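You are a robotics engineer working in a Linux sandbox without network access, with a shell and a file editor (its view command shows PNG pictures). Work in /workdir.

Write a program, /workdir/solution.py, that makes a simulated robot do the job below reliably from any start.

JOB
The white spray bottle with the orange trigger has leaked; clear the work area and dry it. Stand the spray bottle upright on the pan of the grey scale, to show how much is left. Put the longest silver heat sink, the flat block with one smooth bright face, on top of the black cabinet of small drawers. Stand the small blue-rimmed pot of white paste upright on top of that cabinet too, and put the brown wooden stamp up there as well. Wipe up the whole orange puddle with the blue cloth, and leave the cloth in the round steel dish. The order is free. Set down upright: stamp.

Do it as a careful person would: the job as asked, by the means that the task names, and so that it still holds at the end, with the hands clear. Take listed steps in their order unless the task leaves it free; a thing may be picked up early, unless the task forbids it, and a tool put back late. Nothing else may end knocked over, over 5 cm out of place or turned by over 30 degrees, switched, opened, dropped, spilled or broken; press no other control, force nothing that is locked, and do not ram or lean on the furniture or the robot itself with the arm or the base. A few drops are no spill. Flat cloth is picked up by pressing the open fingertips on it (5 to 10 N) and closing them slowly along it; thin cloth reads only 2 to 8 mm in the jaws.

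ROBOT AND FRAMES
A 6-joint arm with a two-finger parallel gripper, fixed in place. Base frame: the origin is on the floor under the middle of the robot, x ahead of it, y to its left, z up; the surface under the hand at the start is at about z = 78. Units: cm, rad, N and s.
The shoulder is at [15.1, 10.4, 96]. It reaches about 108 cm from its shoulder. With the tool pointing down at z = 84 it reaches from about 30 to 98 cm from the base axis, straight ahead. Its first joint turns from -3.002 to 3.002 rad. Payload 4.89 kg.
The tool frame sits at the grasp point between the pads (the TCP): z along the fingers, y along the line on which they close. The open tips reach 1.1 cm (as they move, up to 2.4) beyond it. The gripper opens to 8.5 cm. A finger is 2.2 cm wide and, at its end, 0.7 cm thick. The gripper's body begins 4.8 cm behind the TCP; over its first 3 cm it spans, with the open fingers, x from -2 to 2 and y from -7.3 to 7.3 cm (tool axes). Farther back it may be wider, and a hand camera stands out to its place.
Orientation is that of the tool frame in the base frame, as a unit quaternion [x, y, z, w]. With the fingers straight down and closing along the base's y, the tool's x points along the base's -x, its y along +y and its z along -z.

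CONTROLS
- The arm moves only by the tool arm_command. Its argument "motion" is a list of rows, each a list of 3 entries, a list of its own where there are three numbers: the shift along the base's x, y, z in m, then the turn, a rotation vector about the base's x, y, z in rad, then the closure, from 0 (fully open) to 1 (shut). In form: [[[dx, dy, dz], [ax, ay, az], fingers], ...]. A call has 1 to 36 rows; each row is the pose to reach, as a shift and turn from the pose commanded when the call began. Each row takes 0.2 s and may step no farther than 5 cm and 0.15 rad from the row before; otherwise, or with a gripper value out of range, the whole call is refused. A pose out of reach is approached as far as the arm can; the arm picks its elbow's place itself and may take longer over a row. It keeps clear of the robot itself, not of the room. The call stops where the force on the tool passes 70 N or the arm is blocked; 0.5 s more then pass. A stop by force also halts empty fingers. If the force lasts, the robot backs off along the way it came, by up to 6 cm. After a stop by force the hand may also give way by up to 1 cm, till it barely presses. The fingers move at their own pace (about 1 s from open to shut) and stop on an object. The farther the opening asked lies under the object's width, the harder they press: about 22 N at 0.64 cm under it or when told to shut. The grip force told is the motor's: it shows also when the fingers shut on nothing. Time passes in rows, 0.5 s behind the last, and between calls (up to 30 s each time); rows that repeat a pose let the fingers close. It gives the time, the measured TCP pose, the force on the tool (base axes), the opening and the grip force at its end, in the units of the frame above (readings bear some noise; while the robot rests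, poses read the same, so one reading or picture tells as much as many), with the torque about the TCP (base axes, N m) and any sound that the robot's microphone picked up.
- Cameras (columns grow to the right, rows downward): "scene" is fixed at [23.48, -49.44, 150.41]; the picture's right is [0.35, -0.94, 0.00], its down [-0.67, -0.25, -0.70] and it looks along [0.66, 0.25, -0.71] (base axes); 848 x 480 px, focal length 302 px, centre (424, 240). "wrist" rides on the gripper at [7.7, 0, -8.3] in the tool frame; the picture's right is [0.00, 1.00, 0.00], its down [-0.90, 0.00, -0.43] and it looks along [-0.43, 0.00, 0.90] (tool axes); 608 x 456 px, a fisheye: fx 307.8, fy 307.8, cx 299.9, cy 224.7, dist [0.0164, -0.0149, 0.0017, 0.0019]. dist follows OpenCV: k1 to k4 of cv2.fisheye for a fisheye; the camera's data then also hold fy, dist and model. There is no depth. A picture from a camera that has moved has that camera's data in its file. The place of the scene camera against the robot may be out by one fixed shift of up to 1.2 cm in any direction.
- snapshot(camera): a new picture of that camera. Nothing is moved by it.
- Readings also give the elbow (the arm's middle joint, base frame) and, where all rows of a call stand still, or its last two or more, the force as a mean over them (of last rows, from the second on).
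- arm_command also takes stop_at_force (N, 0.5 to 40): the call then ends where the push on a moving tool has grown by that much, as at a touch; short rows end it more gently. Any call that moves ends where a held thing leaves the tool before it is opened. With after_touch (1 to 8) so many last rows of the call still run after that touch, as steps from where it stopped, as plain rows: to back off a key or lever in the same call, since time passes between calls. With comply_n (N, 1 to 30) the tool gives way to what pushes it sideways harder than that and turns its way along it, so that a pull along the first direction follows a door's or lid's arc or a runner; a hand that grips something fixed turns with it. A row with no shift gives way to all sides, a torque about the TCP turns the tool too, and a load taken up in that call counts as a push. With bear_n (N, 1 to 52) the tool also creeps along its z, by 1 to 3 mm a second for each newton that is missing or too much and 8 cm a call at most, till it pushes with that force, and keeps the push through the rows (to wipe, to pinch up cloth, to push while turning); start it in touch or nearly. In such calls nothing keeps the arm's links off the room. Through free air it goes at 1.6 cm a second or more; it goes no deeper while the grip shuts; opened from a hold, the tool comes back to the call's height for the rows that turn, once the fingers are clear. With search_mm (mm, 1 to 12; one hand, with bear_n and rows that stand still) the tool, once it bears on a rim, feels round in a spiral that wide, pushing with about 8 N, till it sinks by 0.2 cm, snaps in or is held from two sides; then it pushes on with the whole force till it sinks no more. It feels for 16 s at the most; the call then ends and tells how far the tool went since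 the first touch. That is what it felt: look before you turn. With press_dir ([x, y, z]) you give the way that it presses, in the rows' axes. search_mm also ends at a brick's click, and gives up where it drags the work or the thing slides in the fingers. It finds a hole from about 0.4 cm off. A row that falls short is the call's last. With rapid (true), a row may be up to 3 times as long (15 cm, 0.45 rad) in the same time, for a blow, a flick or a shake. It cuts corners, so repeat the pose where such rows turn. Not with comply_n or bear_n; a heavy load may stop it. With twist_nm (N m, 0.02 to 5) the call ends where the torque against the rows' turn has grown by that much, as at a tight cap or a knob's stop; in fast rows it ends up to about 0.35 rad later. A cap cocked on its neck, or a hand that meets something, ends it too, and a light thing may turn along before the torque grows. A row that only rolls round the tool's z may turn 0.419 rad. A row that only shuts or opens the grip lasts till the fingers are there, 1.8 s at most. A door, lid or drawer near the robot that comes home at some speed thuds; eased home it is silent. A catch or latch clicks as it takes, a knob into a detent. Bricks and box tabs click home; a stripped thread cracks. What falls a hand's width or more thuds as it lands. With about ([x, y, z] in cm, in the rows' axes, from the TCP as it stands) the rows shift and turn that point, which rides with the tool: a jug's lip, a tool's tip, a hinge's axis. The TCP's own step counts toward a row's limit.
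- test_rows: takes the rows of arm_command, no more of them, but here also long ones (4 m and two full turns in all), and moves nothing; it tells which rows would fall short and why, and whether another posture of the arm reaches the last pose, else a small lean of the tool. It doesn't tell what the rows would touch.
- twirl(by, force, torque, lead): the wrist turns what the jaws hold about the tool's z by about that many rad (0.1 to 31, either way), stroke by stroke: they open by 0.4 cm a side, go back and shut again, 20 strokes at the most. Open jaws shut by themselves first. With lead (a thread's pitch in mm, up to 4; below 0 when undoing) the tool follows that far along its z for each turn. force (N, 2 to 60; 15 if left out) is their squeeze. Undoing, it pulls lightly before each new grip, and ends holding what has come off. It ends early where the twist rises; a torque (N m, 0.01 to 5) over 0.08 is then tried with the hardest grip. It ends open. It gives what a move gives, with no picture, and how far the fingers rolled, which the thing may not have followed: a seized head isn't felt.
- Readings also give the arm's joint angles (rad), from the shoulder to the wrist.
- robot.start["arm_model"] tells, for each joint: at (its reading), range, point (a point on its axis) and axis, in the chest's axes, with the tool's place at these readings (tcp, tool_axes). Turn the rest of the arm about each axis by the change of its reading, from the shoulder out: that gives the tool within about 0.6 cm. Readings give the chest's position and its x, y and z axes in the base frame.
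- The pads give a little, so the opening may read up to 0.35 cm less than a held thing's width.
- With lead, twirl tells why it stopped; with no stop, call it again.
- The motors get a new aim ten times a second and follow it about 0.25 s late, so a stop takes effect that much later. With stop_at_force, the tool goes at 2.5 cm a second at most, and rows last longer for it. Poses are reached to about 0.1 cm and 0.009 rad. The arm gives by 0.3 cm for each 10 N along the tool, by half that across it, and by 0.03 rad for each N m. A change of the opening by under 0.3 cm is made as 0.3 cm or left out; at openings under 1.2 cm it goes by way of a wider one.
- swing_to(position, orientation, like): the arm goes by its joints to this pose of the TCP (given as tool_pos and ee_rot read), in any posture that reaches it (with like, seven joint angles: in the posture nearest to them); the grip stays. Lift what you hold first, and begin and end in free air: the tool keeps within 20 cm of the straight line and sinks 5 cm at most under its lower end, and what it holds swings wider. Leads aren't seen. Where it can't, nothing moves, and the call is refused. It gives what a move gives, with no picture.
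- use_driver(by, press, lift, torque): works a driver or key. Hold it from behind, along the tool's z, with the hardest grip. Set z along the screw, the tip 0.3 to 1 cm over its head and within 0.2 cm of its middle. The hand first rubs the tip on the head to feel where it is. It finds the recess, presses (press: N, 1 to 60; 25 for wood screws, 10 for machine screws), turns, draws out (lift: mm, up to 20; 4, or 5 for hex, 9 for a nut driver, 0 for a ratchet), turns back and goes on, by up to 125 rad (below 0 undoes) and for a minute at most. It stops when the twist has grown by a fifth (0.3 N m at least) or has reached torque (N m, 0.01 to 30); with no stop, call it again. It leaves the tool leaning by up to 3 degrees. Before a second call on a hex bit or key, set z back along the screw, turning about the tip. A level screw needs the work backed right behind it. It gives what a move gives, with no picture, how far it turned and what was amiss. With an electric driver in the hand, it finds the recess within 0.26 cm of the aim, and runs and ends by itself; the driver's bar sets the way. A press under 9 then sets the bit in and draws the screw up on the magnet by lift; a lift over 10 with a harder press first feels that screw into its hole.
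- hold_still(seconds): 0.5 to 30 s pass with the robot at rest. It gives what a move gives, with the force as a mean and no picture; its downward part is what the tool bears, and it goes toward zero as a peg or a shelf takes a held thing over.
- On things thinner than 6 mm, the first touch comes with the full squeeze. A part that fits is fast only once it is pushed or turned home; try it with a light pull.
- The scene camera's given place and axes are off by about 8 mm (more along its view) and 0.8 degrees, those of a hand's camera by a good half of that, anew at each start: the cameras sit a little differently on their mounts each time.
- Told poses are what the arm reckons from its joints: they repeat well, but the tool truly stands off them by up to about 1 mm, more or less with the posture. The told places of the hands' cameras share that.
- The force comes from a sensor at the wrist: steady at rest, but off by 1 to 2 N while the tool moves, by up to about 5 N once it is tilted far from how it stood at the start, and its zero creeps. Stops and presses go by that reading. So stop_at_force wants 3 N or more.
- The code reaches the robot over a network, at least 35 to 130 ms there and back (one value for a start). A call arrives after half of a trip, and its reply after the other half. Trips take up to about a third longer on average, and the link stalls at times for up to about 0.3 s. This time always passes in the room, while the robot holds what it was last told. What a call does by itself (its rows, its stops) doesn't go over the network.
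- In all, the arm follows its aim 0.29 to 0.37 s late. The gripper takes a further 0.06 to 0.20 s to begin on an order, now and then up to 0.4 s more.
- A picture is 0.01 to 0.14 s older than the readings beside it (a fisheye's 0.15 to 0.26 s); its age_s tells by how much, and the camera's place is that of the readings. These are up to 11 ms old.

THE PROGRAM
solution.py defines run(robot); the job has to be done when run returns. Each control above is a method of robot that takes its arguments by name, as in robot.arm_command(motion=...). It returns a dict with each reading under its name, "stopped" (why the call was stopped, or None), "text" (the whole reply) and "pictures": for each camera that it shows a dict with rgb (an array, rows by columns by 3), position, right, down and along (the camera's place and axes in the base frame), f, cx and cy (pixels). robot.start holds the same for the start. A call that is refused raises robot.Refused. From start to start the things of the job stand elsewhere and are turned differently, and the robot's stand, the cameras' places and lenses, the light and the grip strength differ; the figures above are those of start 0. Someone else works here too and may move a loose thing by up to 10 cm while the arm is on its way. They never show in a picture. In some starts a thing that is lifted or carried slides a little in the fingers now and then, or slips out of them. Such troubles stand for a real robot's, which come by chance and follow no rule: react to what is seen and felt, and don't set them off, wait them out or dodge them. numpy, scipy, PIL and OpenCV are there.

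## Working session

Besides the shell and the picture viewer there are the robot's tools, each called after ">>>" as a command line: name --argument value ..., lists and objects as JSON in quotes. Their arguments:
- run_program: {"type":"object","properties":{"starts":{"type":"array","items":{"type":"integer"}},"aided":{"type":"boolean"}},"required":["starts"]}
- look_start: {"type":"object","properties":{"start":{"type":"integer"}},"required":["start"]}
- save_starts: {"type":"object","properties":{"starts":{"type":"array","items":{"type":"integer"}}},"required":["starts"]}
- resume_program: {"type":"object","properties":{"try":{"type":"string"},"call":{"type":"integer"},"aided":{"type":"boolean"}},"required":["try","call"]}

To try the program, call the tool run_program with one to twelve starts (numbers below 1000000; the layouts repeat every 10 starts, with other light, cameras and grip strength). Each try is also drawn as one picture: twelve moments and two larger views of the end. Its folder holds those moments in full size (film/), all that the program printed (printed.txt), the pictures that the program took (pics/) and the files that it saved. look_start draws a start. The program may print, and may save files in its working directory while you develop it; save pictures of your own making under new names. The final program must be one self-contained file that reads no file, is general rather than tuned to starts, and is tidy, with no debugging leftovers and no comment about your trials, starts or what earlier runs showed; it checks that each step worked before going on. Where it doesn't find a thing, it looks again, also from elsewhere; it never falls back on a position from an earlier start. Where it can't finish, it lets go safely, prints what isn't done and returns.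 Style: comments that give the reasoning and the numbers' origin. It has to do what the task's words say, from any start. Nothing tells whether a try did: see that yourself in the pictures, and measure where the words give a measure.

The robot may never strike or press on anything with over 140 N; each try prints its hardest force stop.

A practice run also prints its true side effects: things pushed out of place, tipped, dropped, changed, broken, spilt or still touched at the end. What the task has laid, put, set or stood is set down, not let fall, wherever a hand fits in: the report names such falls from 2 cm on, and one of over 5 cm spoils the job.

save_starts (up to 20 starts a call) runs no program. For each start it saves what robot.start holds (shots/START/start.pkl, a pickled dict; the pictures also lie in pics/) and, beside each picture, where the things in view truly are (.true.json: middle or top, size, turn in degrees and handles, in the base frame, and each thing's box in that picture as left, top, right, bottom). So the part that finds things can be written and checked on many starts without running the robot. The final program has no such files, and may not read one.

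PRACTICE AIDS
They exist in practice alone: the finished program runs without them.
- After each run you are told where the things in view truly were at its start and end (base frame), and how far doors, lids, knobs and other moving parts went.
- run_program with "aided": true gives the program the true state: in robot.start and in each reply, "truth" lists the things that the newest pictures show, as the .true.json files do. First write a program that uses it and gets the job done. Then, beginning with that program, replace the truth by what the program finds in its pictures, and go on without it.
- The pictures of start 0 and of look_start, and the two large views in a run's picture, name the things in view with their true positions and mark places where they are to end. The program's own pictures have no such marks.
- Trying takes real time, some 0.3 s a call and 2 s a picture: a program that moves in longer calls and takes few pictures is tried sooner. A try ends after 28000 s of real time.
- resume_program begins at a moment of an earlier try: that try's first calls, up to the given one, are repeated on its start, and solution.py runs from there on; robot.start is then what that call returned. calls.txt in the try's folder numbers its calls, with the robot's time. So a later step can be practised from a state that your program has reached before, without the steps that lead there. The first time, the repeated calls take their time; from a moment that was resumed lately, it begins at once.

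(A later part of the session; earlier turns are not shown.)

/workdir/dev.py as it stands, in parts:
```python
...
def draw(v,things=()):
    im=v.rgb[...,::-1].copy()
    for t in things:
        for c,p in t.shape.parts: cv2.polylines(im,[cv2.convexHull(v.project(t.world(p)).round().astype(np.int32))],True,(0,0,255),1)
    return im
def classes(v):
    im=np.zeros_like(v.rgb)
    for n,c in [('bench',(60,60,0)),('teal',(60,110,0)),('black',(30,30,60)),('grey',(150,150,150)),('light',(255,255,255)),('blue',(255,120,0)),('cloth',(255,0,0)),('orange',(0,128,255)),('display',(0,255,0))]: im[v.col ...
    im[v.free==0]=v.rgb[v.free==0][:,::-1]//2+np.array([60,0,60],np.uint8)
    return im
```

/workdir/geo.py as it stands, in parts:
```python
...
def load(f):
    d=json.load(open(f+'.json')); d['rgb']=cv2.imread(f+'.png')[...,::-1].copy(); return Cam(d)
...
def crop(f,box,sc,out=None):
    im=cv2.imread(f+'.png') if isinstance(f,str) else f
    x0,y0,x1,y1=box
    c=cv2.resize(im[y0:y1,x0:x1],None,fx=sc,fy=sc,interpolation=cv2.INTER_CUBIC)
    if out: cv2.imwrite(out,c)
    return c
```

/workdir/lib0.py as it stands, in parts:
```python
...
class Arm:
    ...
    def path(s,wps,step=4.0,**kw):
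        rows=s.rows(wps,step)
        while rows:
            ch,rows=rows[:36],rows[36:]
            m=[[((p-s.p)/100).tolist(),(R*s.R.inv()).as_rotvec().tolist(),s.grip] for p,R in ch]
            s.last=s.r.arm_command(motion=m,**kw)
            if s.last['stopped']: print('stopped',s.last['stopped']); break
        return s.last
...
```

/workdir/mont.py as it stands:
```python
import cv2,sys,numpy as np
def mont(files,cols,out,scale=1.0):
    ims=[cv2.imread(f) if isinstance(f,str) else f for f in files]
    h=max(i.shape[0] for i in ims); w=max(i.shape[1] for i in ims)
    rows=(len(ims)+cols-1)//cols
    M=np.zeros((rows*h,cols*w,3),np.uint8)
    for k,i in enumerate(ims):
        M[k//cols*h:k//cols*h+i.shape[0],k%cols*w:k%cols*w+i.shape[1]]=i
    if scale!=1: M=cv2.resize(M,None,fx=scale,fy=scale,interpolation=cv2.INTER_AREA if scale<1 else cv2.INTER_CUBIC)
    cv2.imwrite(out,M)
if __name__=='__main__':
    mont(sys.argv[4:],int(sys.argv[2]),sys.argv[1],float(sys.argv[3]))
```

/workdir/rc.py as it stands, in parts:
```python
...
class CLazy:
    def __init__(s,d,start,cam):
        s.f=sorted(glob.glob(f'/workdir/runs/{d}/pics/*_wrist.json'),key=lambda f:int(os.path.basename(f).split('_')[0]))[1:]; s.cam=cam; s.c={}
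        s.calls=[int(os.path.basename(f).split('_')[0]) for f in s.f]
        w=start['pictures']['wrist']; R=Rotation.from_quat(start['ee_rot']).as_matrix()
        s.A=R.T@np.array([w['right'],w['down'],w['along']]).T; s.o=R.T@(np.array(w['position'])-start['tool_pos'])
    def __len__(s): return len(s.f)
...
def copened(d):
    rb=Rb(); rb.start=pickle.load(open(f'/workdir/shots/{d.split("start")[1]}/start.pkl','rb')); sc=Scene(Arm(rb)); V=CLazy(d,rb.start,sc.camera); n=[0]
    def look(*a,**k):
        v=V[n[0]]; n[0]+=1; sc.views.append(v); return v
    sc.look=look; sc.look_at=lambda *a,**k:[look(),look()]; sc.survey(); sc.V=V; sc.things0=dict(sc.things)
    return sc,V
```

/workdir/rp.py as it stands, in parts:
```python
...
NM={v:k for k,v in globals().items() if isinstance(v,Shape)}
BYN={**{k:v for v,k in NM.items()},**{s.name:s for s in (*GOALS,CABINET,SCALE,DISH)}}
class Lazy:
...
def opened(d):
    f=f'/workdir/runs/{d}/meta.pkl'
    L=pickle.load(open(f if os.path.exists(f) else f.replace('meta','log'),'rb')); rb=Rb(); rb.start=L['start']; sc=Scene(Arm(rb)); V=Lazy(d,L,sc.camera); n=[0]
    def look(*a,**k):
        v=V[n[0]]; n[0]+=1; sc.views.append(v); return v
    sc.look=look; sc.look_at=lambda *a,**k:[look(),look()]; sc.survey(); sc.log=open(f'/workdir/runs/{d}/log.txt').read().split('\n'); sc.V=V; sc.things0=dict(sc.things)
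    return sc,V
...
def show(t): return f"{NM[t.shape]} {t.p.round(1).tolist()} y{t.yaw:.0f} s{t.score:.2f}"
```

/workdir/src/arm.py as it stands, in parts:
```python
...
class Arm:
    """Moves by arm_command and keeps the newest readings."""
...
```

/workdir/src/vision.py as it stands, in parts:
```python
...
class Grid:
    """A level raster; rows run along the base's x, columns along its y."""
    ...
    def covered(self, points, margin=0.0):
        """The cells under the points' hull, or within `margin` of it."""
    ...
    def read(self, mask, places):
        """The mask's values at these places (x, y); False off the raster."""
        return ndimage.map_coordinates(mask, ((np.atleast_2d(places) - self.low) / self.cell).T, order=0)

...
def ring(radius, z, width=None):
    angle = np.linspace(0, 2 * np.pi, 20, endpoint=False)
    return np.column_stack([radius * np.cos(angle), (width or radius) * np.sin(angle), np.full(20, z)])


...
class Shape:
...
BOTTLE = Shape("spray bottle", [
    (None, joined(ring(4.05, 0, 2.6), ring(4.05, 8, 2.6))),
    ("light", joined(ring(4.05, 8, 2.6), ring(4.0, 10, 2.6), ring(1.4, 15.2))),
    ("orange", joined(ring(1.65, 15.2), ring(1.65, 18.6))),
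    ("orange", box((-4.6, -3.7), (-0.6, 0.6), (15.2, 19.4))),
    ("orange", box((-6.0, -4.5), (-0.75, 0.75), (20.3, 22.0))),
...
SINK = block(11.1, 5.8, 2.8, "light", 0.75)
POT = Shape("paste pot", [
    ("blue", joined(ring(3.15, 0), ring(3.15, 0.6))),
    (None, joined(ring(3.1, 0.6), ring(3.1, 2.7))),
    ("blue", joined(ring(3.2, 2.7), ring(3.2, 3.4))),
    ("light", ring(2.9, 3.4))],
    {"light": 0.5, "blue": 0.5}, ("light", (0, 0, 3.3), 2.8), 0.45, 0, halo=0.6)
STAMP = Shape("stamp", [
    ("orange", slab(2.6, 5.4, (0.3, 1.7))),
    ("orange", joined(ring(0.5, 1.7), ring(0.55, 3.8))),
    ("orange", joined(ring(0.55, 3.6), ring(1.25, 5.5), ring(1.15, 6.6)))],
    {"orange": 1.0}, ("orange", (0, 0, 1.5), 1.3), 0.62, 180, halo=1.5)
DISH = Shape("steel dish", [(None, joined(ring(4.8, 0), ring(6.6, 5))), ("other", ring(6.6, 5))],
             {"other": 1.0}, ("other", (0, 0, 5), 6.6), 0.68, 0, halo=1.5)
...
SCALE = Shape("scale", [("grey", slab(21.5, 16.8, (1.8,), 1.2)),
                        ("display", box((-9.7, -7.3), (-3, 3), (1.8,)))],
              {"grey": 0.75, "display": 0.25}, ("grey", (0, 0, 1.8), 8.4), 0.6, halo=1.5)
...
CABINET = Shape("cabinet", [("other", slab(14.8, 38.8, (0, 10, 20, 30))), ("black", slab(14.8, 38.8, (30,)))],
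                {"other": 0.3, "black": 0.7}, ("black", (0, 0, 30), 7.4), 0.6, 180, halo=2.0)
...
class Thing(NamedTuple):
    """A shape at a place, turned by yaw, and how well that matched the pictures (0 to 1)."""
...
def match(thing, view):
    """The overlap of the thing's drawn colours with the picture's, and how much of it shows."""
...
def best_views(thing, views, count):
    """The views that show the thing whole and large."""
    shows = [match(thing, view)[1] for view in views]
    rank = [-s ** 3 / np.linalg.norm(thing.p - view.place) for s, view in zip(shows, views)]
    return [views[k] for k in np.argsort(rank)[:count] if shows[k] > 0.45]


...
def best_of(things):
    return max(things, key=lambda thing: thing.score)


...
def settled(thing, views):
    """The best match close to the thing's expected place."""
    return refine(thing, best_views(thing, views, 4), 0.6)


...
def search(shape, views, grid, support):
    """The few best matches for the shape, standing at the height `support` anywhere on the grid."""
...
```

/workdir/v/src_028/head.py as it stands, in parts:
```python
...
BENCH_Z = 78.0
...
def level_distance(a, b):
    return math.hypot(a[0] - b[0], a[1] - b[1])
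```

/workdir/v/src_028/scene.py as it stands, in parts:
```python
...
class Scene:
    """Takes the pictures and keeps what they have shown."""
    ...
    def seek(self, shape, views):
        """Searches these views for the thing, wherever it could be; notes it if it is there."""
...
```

```bash
cd /workdir && cat > t40.py <<'EOF'
from rc import *
sc,V=copened('028_start147')
for t in sc.things.values(): print(show(t))
print(len(V),[(k,c) for k,c in enumerate(V.calls)][22:75])
ims=[]
for k in (26,27,28,29,30,39,40,41,42,43,52,53,54,55,56,57,58,59,60,61):
    im=V[k].rgb[...,::-1].copy(); cv2.putText(im,str(k),(10,40),0,1.3,(0,255,255),3); ims.append(im)
mont(ims,5,'v/a.png',0.5)
EOF
python3 t40.py
```

```text
CABINET [83.7, 2.0, 78.0] y0 s0.88
SCALE [59.9, -35.9, 78.0] y0 s0.86
DISH [33.9, -41.7, 78.0] y0 s0.88
BOTTLE [31.7, -18.8, 78.0] y58 s0.72
SINK [43.6, -22.1, 78.0] y-11 s0.95
POT [39.1, 14.4, 78.0] y0 s0.73
STAMP [63.5, 34.4, 78.0] y-4 s0.84
318 [(22, 105), (23, 108), (24, 113), (25, 116), (26, 130), (27, 133), (28, 136), (29, 141), (30, 144), (31, 154), (32, 157), (33, 160), (34, 163), (35, 167), (36, 170), (37, 173), (38, 176), (39, 180), (40, 184), (41, 187), (42, 191), (43, 195), (44, 204), (45, 207), (46, 210), (47, 213), (48, 217), (49, 220), (50, 223), (51, 226), (52, 230), (53, 233), (54, 236), (55, 240), (56, 243), (57, 247), (58, 250), (59, 264), (60, 267), (61, 270), (62, 274), (63, 278), (64, 281), (65, 284), (66, 288), (67, 291), (68, 294), (69, 298), (70, 302), (71, 305), (72, 308), (73, 311), (74, 314)]
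```

View /workdir/v/a.png

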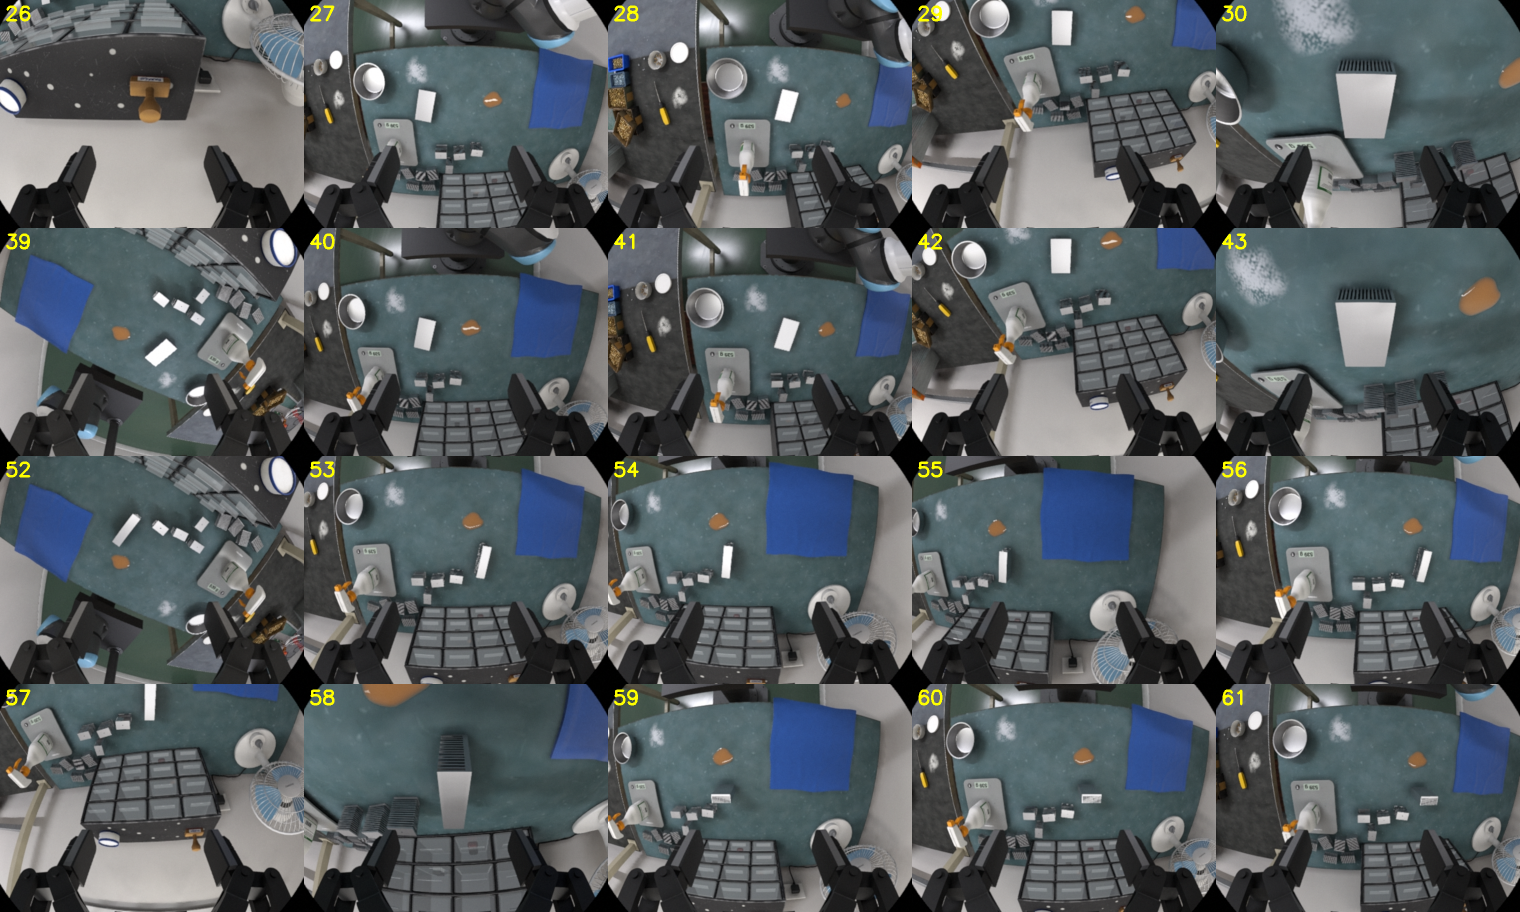

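```bash
cd /workdir && cat > t40.py <<'EOF'
from rc import *
sc,V=copened('028_start147')
for sh,k in ((BOTTLE,28),(POT,57),(STAMP,26)): pass
sc.things[BOTTLE.name]=Thing(BOTTLE,np.array([61.5,-36,79.8]),0); sc.things[POT.name]=Thing(POT,np.array([83.3,-11,108.]),0); sc.things[STAMP.name]=Thing(STAMP,np.array([83.3,15,108.]),0)
sc.things[SINK.name]=Thing(SINK,np.array([56.,9,78]))
ims=[]
for a,b in ((59,63),(65,69),(71,75)):
    t=sc.seek(SINK,V[a:b]); print(a,show(t))
    for k in (b-1,b,b+1):
        vs=best_views(t,[V[k]],1); 
        s=settled(t,vs) if vs else None
        print('  ',k,V[k].reading['tool_pos'],match(t,V[k]),s and (show(s),round(s.merit,2)))
        im=draw(V[k],[s] if s else []); cv2.putText(im,str(k),(10,40),0,1.3,(0,255,255),3); ims.append(im)
        if s and s.merit>-0.3: t=s
    im=classes(V[b+1]); im[V[b+1].colour['steel']>0]=(200,200,200); ims.append(im)
mont(ims[:8],4,'v/a.png',0.66)
EOF
python3 t40.py
```

```text
59 SINK_ON_END [53.3, 3.4, 78.0] y179 s0.88
   62 [ 44.37  23.57 122.96] (0.7673431734317343, np.float64(1.0)) ('SINK_ON_END [53.4, 3.2, 78.0] y180 s0.78', 0.46)
   63 [ 48.08   3.51 123.  ] (0.8628707718993929, np.float64(1.0)) ('SINK_ON_END [53.3, 3.5, 78.0] y180 s0.92', 0.79)
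   64 [48.17  3.69 94.77] (0.41573477898248534, np.float64(1.0)) ('SINK_ON_END [53.1, 3.4, 78.0] y178 s0.44', -0.41)
65 SINK_ON_END [53.4, 3.4, 78.0] y-180 s0.88
   68 [ 44.42  23.37 123.01] (0.7407159904534606, np.float64(1.0)) ('SINK_ON_END [53.4, 3.1, 78.0] y-180 s0.76', 0.41)
   69 [ 48.29   3.5  122.99] (0.8711130284728215, np.float64(1.0)) ('SINK_ON_END [53.3, 3.4, 78.0] y-180 s0.92', 0.79)
   70 [48.15  3.46 94.76] (0.42883001838542534, np.float64(1.0)) ('SINK_ON_END [53.2, 3.4, 78.0] y-180 s0.44', -0.39)
71 SINK_ON_END [53.3, 3.4, 78.0] y179 s0.87
   74 [ 44.35 -16.53 122.94] (0.9893070866141732, np.float64(1.0)) ('SINK_ON_END [53.3, 3.4, 78.0] y179 s0.99', 0.97)
   75 [ 48.16   3.6  122.98] (0.9008444444444444, np.float64(1.0)) ('SINK_ON_END [53.3, 3.4, 78.0] y181 s0.91', 0.77)
   76 [48.24  3.38 94.73] (0.4309956781914893, np.float64(1.0)) ('SINK_ON_END [53.1, 3.3, 78.0] y179 s0.44', -0.4)
```

View /workdir/v/a.png

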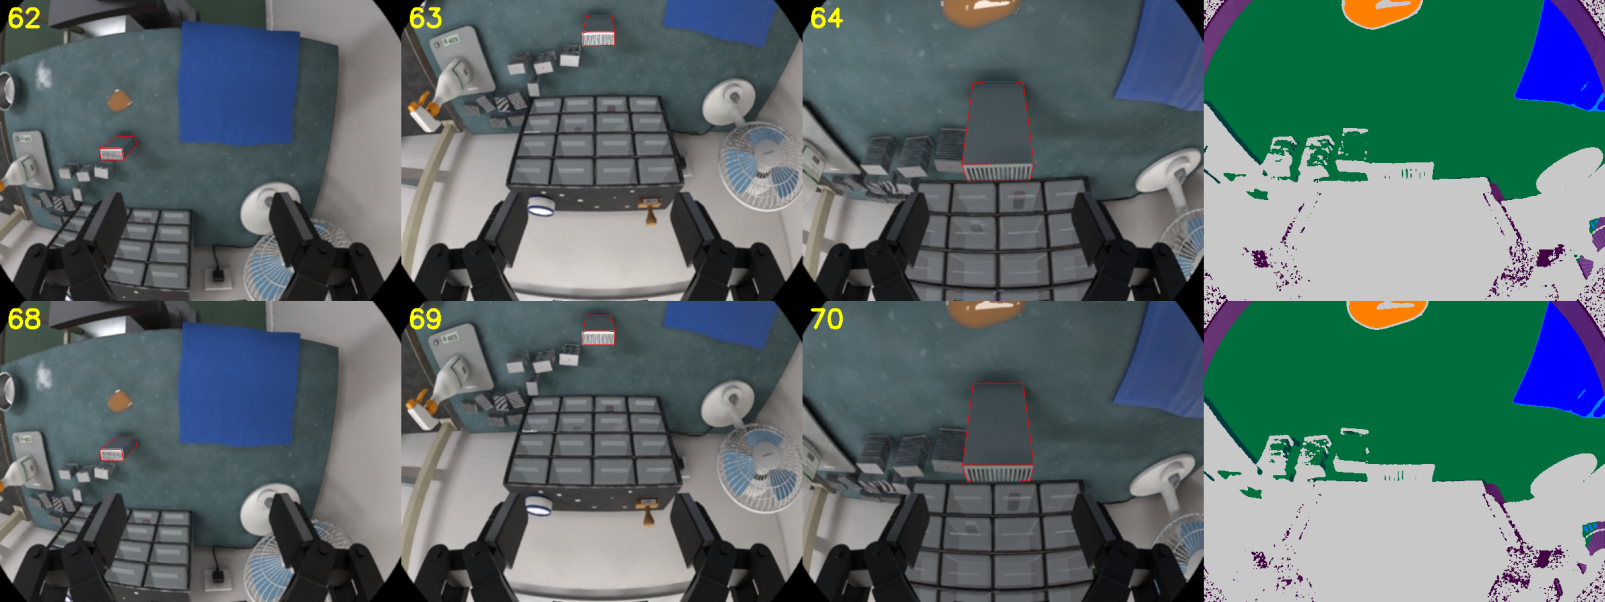

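```bash
cd /workdir && cat > t41.py <<'EOF'
from rc import *
sc,V=copened('028_start148')
for t in sc.things.values(): print(show(t))
print(sc.camera.cast,sc.camera.level,sc.bench)
f=search(DISH,V[:9],Grid(sc.bench,0.5),BENCH_Z); print([show(t) for t in f])
tr=settled(Thing(DISH,np.array([37.9,-39.2,78])),V[:9]); print(show(tr))
ims=[]
for t in (sc.things[DISH.name],tr):
    for v in best_views(t,V[:9],4):
        print(v.k,match(t,v))
        ims+= [crop(v,t.p+(0,0,5),80,[t]),crop(v,t.p+(0,0,5),80,cls=True)]
    while len(ims)%8: ims.append(ims[-1]*0)
mont(ims,8,'v/a.png',1.1)
EOF
python3 t41.py
```

```text
CABINET [88.6, 7.0, 78.0] y0 s0.88
SCALE [64.8, -31.0, 78.0] y0 s0.86
DISH [54.7, 71.4, 78.0] y0 s0.72
BOTTLE [33.4, -22.2, 78.0] y121 s0.66
SINK [56.0, -17.5, 78.0] y-7 s0.92
POT [74.2, 3.7, 78.0] y0 s0.82
STAMP [68.4, 39.4, 78.0] y-8 s0.83
(np.float32(0.02484046), np.float32(-0.014738022)) 89.296715 [[ 27.  72.]
 [ 27. -45.]
 [ 94. -45.]
 [ 94.  72.]]
['DISH [85.0, 21.1, 78.0] y0 s0.73', 'DISH [68.1, -31.7, 78.0] y0 s0.73', 'DISH [54.7, 71.4, 78.0] y0 s0.72']
DISH [38.0, -38.6, 78.0] y0 s0.81
3 (0.6766666666666666, np.float64(1.0))
2 (0.6633343221595966, np.float64(1.0))
1 (0.7654479242534595, np.float64(0.8666666666666667))
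4 (0.7872029250457039, np.float64(0.5666666666666667))
0 (0.8672338173018753, np.float64(1.0))
1 (0.7710992555831265, np.float64(1.0))
4 (0.8066060778188014, np.float64(1.0))
5 (0.7931992639327025, np.float64(0.6))
```

View /workdir/v/a.png

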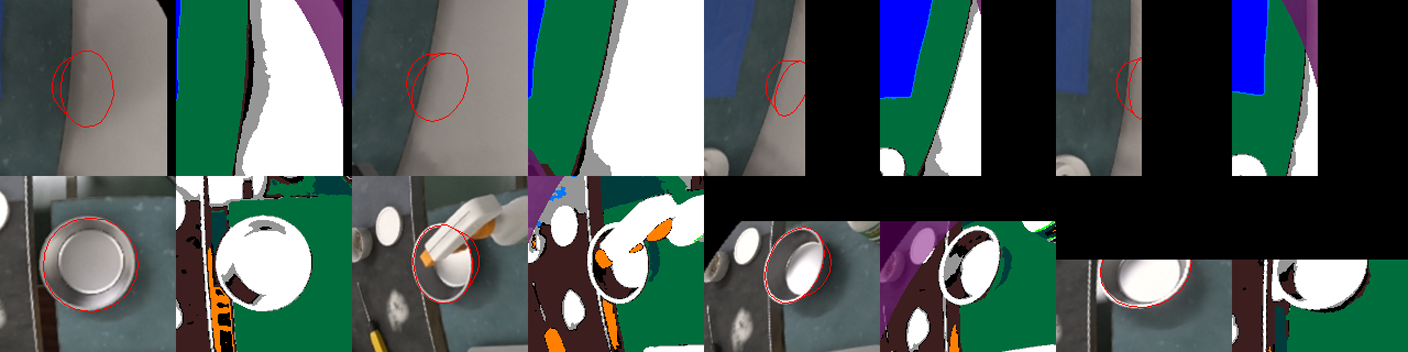

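```bash
cd /workdir && nproc; free -g | head -2; df -h . | tail -1; for r in $(ls runs | cut -c1-3 | sort -u); do echo -n "$r: "; for d in runs/${r}_*; do echo -n "${d##*start}($(ls $d/pics 2>/dev/null | grep -c wrist.png)) "; done; echo; done; ls shots | tr '\n' ' '; python3 -c "
import json
for t in json.load(open('/workdir/shots/148/pics/000_scene.true.json'))[:3] if isinstance(json.load(open('/workdir/shots/148/pics/000_scene.true.json')),list) else [json.load(open('/workdir/shots/148/pics/000_scene.true.json')).keys()]: print(t)"
```

```text
2
               total        used        free      shared  buff/cache   available
Mem:               3           0           3           0           0           3
/dev/vda        252G  5.7G   76G   7% /
002: 0(0) 
003: 0(0) 
004: 0(0) 
005: 0(0) 
006: 0(0) 
007: 0(0) 
008: 1(0) 10(0) 2(0) 3(0) 4(0) 5(0) 6(0) 7(0) 8(0) 9(0) 
009: 11(0) 13(0) 
010: 12(0) 14(0) 15(0) 16(0) 17(0) 18(0) 19(0) 20(0) 21(0) 22(0) 23(0) 24(0) 
011: 15(0) 
012: 15(0) 19(0) 
013: 12(0) 17(0) 20(0) 25(0) 26(0) 29(0) 
014: 0(0) 1(0) 10(0) 13(0) 3(0) 4(0) 6(0) 8(0) 
015: 0(0) 6(0) 
016: 0(0) 
017: 30(0) 31(0) 32(0) 33(0) 34(0) 35(0) 36(0) 37(0) 38(0) 39(0) 
018: 0(0) 1(0) 10(0) 12(0) 13(0) 16(0) 2(0) 3(0) 5(0) 6(0) 7(0) 9(0) 
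019: 0(0) 1(0) 2(0) 3(0) 4(0) 5(0) 6(0) 7(0) 8(0) 9(0) 
020: 100(0) 101(0) 102(0) 103(0) 104(0) 105(0) 106(0) 107(0) 108(0) 109(0) 
021: 40(0) 41(0) 42(0) 43(0) 44(0) 45(0) 46(0) 47(0) 48(0) 49(0) 
022: 49(0) 
023: 110(0) 111(0) 112(0) 113(0) 114(0) 115(0) 116(0) 117(0) 118(0) 119(0) 120(0) 121(0) 
024: 122(0) 123(0) 124(0) 125(0) 126(0) 127(0) 128(0) 129(0) 130(0) 131(0) 
025: 124(0) 
026: 124(38) 
027: 132(60) 133(109) 134(73) 135(128) 136(58) 137(60) 138(58) 139(116) 140(58) 141(60) 
028: 142(56) 143(69) 144(56) 145(73) 146(56) 147(319) 148(94) 149(69) 150(56) 151(60) 
0 1 10 11 12 13 14 142 143 144 145 146 147 148 149 15 150 151 16 17 18 19 2 3 4 5 6 7 8 9 dict_keys(['time_s', 'things'])
```

```bash
cd /workdir && python3 -c "
import json
for s in list(range(20))+list(range(142,152)):
    T={}
    for c in ('scene','wrist'):
        T.update({t['name']:t for t in json.load(open(f'/workdir/shots/{s}/pics/000_{c}.true.json'))['things']})
    d=T.get('steel dish'); c=T.get('small parts cabinet top')
    print(s,d and d['centre'],c and c['top'], d and c and [round(a-b,1) for a,b in zip(d['centre'],c['top'])][:2], end=' | ')
print(); print(d)
"
cat > cache.py <<'EOF'
"""cache of the surveys of all replayable runs"""
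from rc import *
RUNS=[os.path.basename(d) for r in ('018','019','021','023','024','027','028','029','03?') for d in sorted(glob.glob(f'/workdir/runs/{r}_start*'))]
def quick(d):
    """scene with the camera calibrated and the bench known, without searching"""
    f=f'/workdir/runs/{d}/meta.pkl'; g=f.replace('meta','log'); rb=Rb()
    if os.path.exists(f) or os.path.exists(g):
        L=pickle.load(open(f if os.path.exists(f) else g,'rb')); rb.start=L['start']; sc=Scene(Arm(rb)); V=Lazy(d,L,sc.camera); sc.log=open(f'/workdir/runs/{d}/log.txt').read().split('\n')
    else:
        rb.start=pickle.load(open(f'/workdir/shots/{d.split("start")[1]}/start.pkl','rb')); sc=Scene(Arm(rb)); V=CLazy(d,rb.start,sc.camera); sc.log=[]
    c=f'/workdir/v/cache/{d}.pkl'
    if not os.path.exists(c):
        s,_=(opened if sc.log else copened)(d)
        pickle.dump((s.camera.shift,s.camera.turn,s.bench,{n:(NM[t.shape],t.p,t.yaw,t.score) for n,t in s.things.items()},s.puddle,s.spill),open(c,'wb'))
    sc.camera.shift,sc.camera.turn,sc.bench,th,sc.puddle,sc.spill=pickle.load(open(c,'rb'))
    sc.things={n:Thing(BYN[t[0]],*t[1:]) for n,t in th.items()}; sc.views=V[:11]; sc.V=V
    return sc,V
if __name__=='__main__':
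    cv2.setNumThreads(1); os.makedirs('/workdir/v/cache',exist_ok=True)
    for d in RUNS[int(sys.argv[1])::2]:
        try: sc,V=quick(d); t=sc.things[DISH.name]; print(d,(t.p-sc.things[CABINET.name].p)[:2].round(1),round(t.score,2),end=' | ',flush=True)
        except Exception as e: print(d,'ERR',repr(e)[:60])
EOF
(OMP_NUM_THREADS=1 python3 cache.py 0 > v/c0.txt 2>&1 &) ; OMP_NUM_THREADS=1 python3 cache.py 1 > v/c1.txt 2>&1; sleep 15; cat v/c0.txt v/c1.txt
```

```text
0 [40.9, -34.4, 80.5] [94.0, 7.0, 108.0] [-53.1, -41.4] | 1 [39.6, -42.0, 80.5] [94.0, 2.0, 108.0] [-54.4, -44.0] | 2 [31.6, -39.0, 80.5] [84.0, 2.0, 108.0] [-52.4, -41.0] | 3 [42.5, -46.9, 80.5] [94.0, -3.0, 108.0] [-51.5, -43.9] | 4 [45.0, -33.7, 80.5] [94.0, 2.0, 108.0] [-49.0, -35.7] | 5 [48.0, -44.4, 80.5] [94.0, -3.0, 108.0] [-46.0, -41.4] | 6 [42.2, -42.3, 80.5] [94.0, 2.0, 108.0] [-51.8, -44.3] | 7 [33.7, -42.1, 80.5] [84.0, 2.0, 108.0] [-50.3, -44.1] | 8 [37.9, -39.2, 80.5] [89.0, 7.0, 108.0] [-51.1, -46.2] | 9 [45.8, -43.5, 80.5] [94.0, 2.0, 108.0] [-48.2, -45.5] | 10 [40.9, -34.4, 80.5] [94.0, 7.0, 108.0] [-53.1, -41.4] | 11 [39.6, -42.0, 80.5] [94.0, 2.0, 108.0] [-54.4, -44.0] | 12 [31.6, -39.0, 80.5] [84.0, 2.0, 108.0] [-52.4, -41.0] | 13 [42.5, -46.9, 80.5] [94.0, -3.0, 108.0] [-51.5, -43.9] | 14 [45.0, -33.7, 80.5] [94.0, 2.0, 108.0] [-49.0, -35.7] | 15 [48.0, -44.4, 80.5] [94.0, -3.0, 108.0] [-46.0, -41.4] | 16 [42.2, -42.3, 80.5] [94.0, 2.0, 108.0] [-51.8, -44.3] | 17 [33.7, -42.1, 80.5] [84.0, 2.0, 108.0] [-50.3, -44.1] | 18 [37.9, -39.2, 80.5] [89.0, 7.0, 108.0] [-51.1, -46.2] | 19 [45.8, -43.5, 80.5] [94.0, 2.0, 108.0] [-48.2, -45.5] | 142 [31.6, -39.0, 80.5] [84.0, 2.0, 108.0] [-52.4, -41.0] | 143 [42.5, -46.9, 80.5] [94.0, -3.0, 108.0] [-51.5, -43.9] | 144 [45.0, -33.7, 80.5] [94.0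, 2.0, 108.0] [-49.0, -35.7] | 145 [48.0, -44.4, 80.5] [94.0, -3.0, 108.0] [-46.0, -41.4] | 146 [42.2, -42.3, 80.5] [94.0, 2.0, 108.0] [-51.8, -44.3] | 147 [33.7, -42.1, 80.5] [84.0, 2.0, 108.0] [-50.3, -44.1] | 148 [37.9, -39.2, 80.5] [89.0, 7.0, 108.0] [-51.1, -46.2] | 149 [45.8, -43.5, 80.5] [94.0, 2.0, 108.0] [-48.2, -45.5] | 150 [40.9, -34.4, 80.5] [94.0, 7.0, 108.0] [-53.1, -41.4] | 151 [39.6, -42.0, 80.5] [94.0, 2.0, 108.0] [-54.4, -44.0] | 
{'name': 'steel dish', 'centre': [39.6, -42.0, 80.5], 'size': [13.4, 13.1, 5.0], 'yaw': 101.0, 'tilt': 0, 'foot_top_z': [78.0, 83.0], 'box': [-1, 112, 51, 181]}
018_start0 ERR IndexError('list index out of range')
018_start10 ERR IndexError('list index out of range')
018_start13 ERR IndexError('list index out of range')
018_start2 ERR IndexError('list index out of range')
018_start5 ERR IndexError('list index out of range')
018_start7 ERR IndexError('list index out of range')
019_start0 [-52.6 -41.1] 0.89 | 019_start2 ERR IndexError('list index out of range')
019_start4 [-48.7 -35.7] 0.9 | 019_start6 ERR IndexError('list index out of range')
019_start8 [-50.7 -45.7] 0.81 | 021_start40 [-52.8 -41.2] 0.88 | 021_start42 [-52.  -40.8] 0.88 | 021_start44 [-48.7 -35.8] 0.89 | 021_start46 [-51.5 -43.8] 0.85 | 021_start48 [-50.6 -45.8] 0.81 | 023_start110 [-52.7 -41.2] 0.91 | 023_start112 [-51.9 -40.8] 0.87 | 023_start114 [-48.7 -35.8] 0.88 | 023_start116 [-51.5 -43.8] 0.85 | 023_start118 [-50.8 -45.7] 0.81 | 023_start120 [-52.7 -41.1] 0.9 | 024_start122 [-51.9 -40.8] 0.88 | 024_start124 [-48.8 -35.8] 0.88 | 024_start126 [-51.4 -44. ] 0.84 | 024_start128 [-50.7 -45.9] 0.82 | 024_start130 [-52.7 -41.4] 0.88 | 027_start132 [-52.  -40.8] 0.89 | 027_start134 [-48.8 -35.7] 0.9 | 027_start136 [-51.6 -44. ] 0.85 | 027_start138 [-50.7 -45.6]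 0.82 | 027_start140 [-52.9 -41.1] 0.9 | 028_start142 [-51.9 -40.8] 0.89 | 028_start144 [-48.9 -35.7] 0.88 | 028_start146 [-51.6 -43.8] 0.87 | 028_start148 [-33.9  64.4] 0.72 | 028_start150 [-52.8 -41.4] 0.91 | 018_start1 ERR IndexError('list index out of range')
018_start12 ERR IndexError('list index out of range')
018_start16 ERR IndexError('list index out of range')
018_start3 ERR IndexError('list index out of range')
018_start6 ERR IndexError('list index out of range')
018_start9 ERR IndexError('list index out of range')
019_start1 ERR IndexError('list index out of range')
019_start3 [-51.2 -43.2] 0.83 | 019_start5 [-45.7 -41.3] 0.87 | 019_start7 [-49.8 -43.7] 0.85 | 019_start9 ERR IndexError('list index out of range')
021_start41 [-54.  -43.6] 0.83 | 021_start43 [-51.3 -43.5] 0.82 | 021_start45 [-45.6 -41.2] 0.88 | 021_start47 [-49.8 -43.9] 0.83 | 021_start49 [-47.9 -45. ] 0.84 | 023_start111 [-53.9 -43.5] 0.82 | 023_start113 [-51.3 -43.4] 0.84 | 023_start115 [-45.8 -41.2] 0.88 | 023_start117 [-49.8 -43.8] 0.85 | 023_start119 [-48. -45.] 0.84 | 023_start121 [-54.  -43.5] 0.83 | 024_start123 [-51.2 -43.6] 0.84 | 024_start125 [-45.7 -41. ] 0.87 | 024_start127 [-50.  -43.6] 0.84 | 024_start129 [-47.8 -45.2] 0.84 | 024_start131 [-54.  -43.6] 0.83 | 027_start133 [-51.2 -43.3] 0.83 | 027_start135 [-45.6 -40.9] 0.88 | 027_start137 [-50.  -43.9] 0.88 | 027_start139 [-47.9 -45.2] 0.84 | 027_start141 [-53.9 -43.5] 0.83 | 028_start143 [-51.3 -43.6] 0.82 | 028_start145 [-45.8 -41.2] 0.88 | 028_start147 [-49.8 -43.7] 0.88 | 028_start149 [-48.1 -45.3] 0.84 | 028_start151 [-54.2 -43.5] 0.83 | 
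```

```bash
cd /workdir && cat > t42.py <<'EOF'
from cache import *
import traceback
try: quick('019_start2')
except Exception: print(traceback.format_exc()[-420:])
DT={0:(40.9,-34.4),1:(39.6,-42),2:(31.6,-39),3:(42.5,-46.9),4:(45,-33.7),5:(48,-44.4),6:(42.2,-42.3),7:(33.7,-42.1),8:(37.9,-39.2),9:(45.8,-43.5)}
ims=[]
for d in [r for r in RUNS if r[:3] in ('027','028')][::1][:16]:
    sc,V=quick(d); t=Thing(DISH,np.array([*DT[int(d[-1])],78.]))
    for v in (V[0],V[1],V[4]):
        r=int(9*307/np.linalg.norm(t.p-v.place))+6
        ims+=[cv2.resize(crop(v,t.p+(0,0,5),r,cls=c),(120,120),interpolation=cv2.INTER_NEAREST) for c in (0,1)]
mont(ims,12,'v/a.png',1.0)
EOF
python3 t42.py
```

```text
                                                            ~~~~~~~~~^^
  File "<string>", line 851, in survey
  File "/workdir/rc.py", line 23, in look
    v=V[n[0]]; n[0]+=1; sc.views.append(v); return v
      ~^^^^^^
  File "/workdir/rc.py", line 15, in __getitem__
    w=json.load(open(s.f[k])); w['rgb']=cv2.imread(s.f[k][:-4]+'png')[...,::-1].copy()
                     ~~~^^^
IndexError: list index out of range
```

View /workdir/v/a.png

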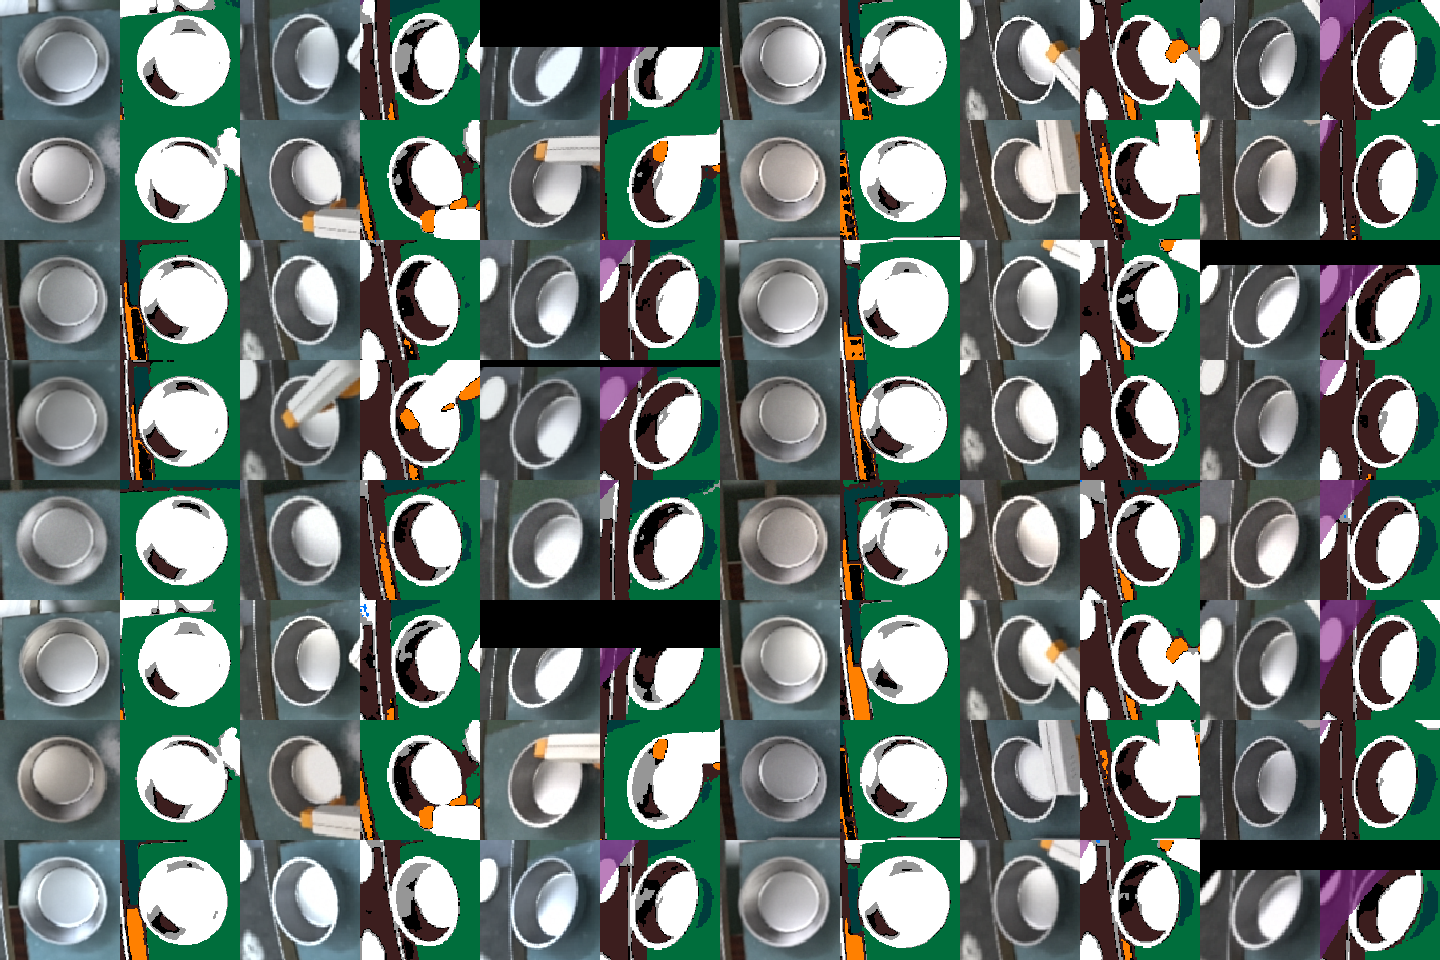

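```bash
cd /workdir && cat > t43.py <<'EOF'
from cache import *
import dev
cv2.setNumThreads(1)
RUNS=[r for r in RUNS if os.path.exists(f'v/cache/{r}.pkl')]
DT={0:(40.9,-34.4),1:(39.6,-42),2:(31.6,-39),3:(42.5,-46.9),4:(45,-33.7),5:(48,-44.4),6:(42.2,-42.3),7:(33.7,-42.1),8:(37.9,-39.2),9:(45.8,-43.5)}
def mk(inner,w,mark,outer=6.6): return Shape("steel dish", [DISH.parts[0], ("light", ring(outer, 5)), ("other", ring(inner, 5))], {"light": w, "other": 1-w}, mark, 0.5, 0, halo=1.5)
M={'old':DISH,'A':mk(6.0,0.6,("light",(0,0,5),6.6)),'B':mk(6.0,0.6,("light",(0,0,3),5)),'C':mk(5.8,0.7,("light",(0,0,5),5)),'D':mk(6.0,0.6,("other",(0,0,5),6.6))}
R={m:[] for m in M}
for d in RUNS[int(sys.argv[1])::2]:
    sc,V=quick(d); tr=Thing(DISH,np.array([*DT[int(d[-1])],78.])); vs=V[:9]
    g=Grid(sc.bench,0.5)
    for n in (CABINET.name,SCALE.name): g.inside&=~g.covered(sc.things[n].points)
    for m,sh in M.items():
        f=search(sh,vs,g,BENCH_Z); t=[x for x in f if level_distance(x.p,tr.p)<1]; o=[x for x in f if level_distance(x.p,tr.p)>4]
        t=best_of(t) if t else None
        R[m].append((t.score if t else 0, best_of(o).score if o else 0, level_distance(t.p,tr.p) if t else 9, settled(tr._replace(shape=sh),vs).score))
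        if not t: print(d,m,'MISS',[(x.p[:2].round(1).tolist(),round(x.score,2)) for x in f])
for m in M:
    a=np.array(R[m]); print(m,'true',np.percentile(a[:,0],[0,10,50]),'false',np.percentile(a[:,1],[50,90,100]),'err',np.percentile(a[:,2],[50,90,100]),'best',np.percentile(a[:,3],[0,50]))
EOF
export OMP_NUM_THREADS=1; python3 t43.py 0 > v/c0.txt 2>&1 & python3 t43.py 1 > v/c1.txt 2>&1; wait; cat v/c0.txt v/c1.txt
```

```text
019_start4 C MISS [([41.7, -15.2], 0.41)]
021_start40 A MISS [([86.8, 46.8], 0.43)]
021_start40 C MISS [([87.2, 47.3], 0.44)]
021_start44 B MISS [([87.5, 42.5], 0.42)]
023_start114 A MISS [([81.3, 43.9], 0.45)]
023_start114 B MISS [([87.5, 42.3], 0.4), ([40.5, -13.7], 0.38), ([40.6, -13.9], 0.39), ([44.8, -27.4], 0.37)]
023_start114 C MISS [([86.9, 41.8], 0.42)]
023_start116 A MISS [([88.1, 41.7], 0.42)]
023_start116 C MISS [([86.7, 41.8], 0.42)]
024_start124 C MISS [([87.4, 42.1], 0.42)]
024_start126 A MISS [([87.3, 42.8], 0.42)]
024_start126 C MISS [([87.4, 42.8], 0.43)]
024_start130 C MISS [([87.2, 46.6], 0.44)]
027_start134 B MISS []
027_start134 C MISS [([41.1, -14.8], 0.4)]
027_start136 C MISS [([86.5, 42.0], 0.42)]
027_start140 A MISS [([88.4, 46.9], 0.44)]
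028_start144 B MISS [([41.5, -14.6], 0.41), ([87.1, 42.1], 0.41)]
028_start148 old MISS [([76.2, 51.6], 0.74)]
old true [0.   0.82 0.88] false [0.73 0.75 0.76] err [0.29 0.49 9.  ] best [0.81 0.88]
A true [0.   0.   0.77] false [0.44 0.46 0.48] err [0.18 9.   9.  ] best [0.71 0.78]
B true [0.   0.   0.78] false [0.42 0.44 0.46] err [0.19 9.   9.  ] best [0.71 0.78]
C true [0.   0.   0.73] false [0.43 0.46 0.48] err [0.19 9.   9.  ] best [0.69 0.76]
D true [0.71 0.72 0.78] false [0.45 0.47 0.47] err [0.16 0.27 0.43] best [0.71 0.78]
019_start3 A MISS [([81.2, 41.3], 0.46), ([84.8, 5.9], 0.39)]
019_start3 C MISS [([82.1, 38.8], 0.46)]
019_start5 A MISS [([83.1, 38.4], 0.44)]
019_start5 C MISS [([81.2, 41.2], 0.46)]
021_start41 C MISS []
021_start43 A MISS [([81.6, 39.5], 0.45)]
021_start43 C MISS [([83.7, 37.8], 0.45)]
021_start45 A MISS [([81.0, 39.2], 0.46), ([44.8, -40.9], 0.33)]
021_start45 C MISS [([87.2, 37.2], 0.4)]
021_start47 A MISS [([76.3, 42.2], 0.42), ([34.5, -22.0], 0.37)]
021_start49 A MISS [([86.5, 41.9], 0.41)]
021_start49 C MISS []
023_start113 A MISS [([81.2, 39.9], 0.45)]
023_start113 C MISS [([81.2, 39.6], 0.47)]
023_start115 C MISS [([81.6, 39.2], 0.47)]
023_start117 A MISS [([78.7, 43.0], 0.42)]
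023_start117 C MISS [([78.5, 43.0], 0.43)]
023_start119 C MISS [([87.7, 42.7], 0.42)]
023_start121 C MISS [([87.6, 42.1], 0.42)]
024_start123 A MISS []
024_start123 C MISS [([81.1, 39.3], 0.47)]
024_start125 A MISS [([88.6, 42.2], 0.37)]
024_start125 C MISS [([86.7, 36.8], 0.4)]
024_start127 A MISS [([72.2, 44.5], 0.46), ([34.7, -21.8], 0.36), ([71.4, -27.3], 0.34)]
024_start127 C MISS [([78.6, 42.5], 0.43)]
027_start133 A MISS [([82.6, 38.8], 0.46)]
027_start133 C MISS [([82.6, 38.6], 0.47)]
027_start135 C MISS []
027_start139 A MISS [([83.0, 41.8], 0.43)]
027_start141 A MISS [([87.9, 41.6], 0.4), ([84.7, 15.3], 0.36)]
027_start141 C MISS [([87.0, 42.2], 0.42)]
028_start143 A MISS [([81.8, 39.5], 0.44)]
028_start143 C MISS [([83.3, 38.5], 0.47)]
028_start145 A MISS [([87.7, 40.2], 0.39)]
028_start145 C MISS [([82.8, 38.5], 0.46)]
028_start149 A MISS [([87.0, 41.9], 0.41)]
old true [0.81 0.82 0.84] false [0.74 0.75 0.76] err [0.39 0.55 0.67] best [0.81 0.84]
A true [0. 0. 0.] false [0.42 0.46 0.46] err [9. 9. 9.] best [0.72 0.76]
B true [0.73 0.74 0.76] false [0.42 0.45 0.46] err [0.15 0.27 0.35] best [0.72 0.76]
C true [0. 0. 0.] false [0.43 0.47 0.47] err [9. 9. 9.] best [0.71 0.73]
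D true [0.72 0.74 0.76] false [0.46 0.47 0.47] err [0.15 0.23 0.34] best [0.72 0.76]
```

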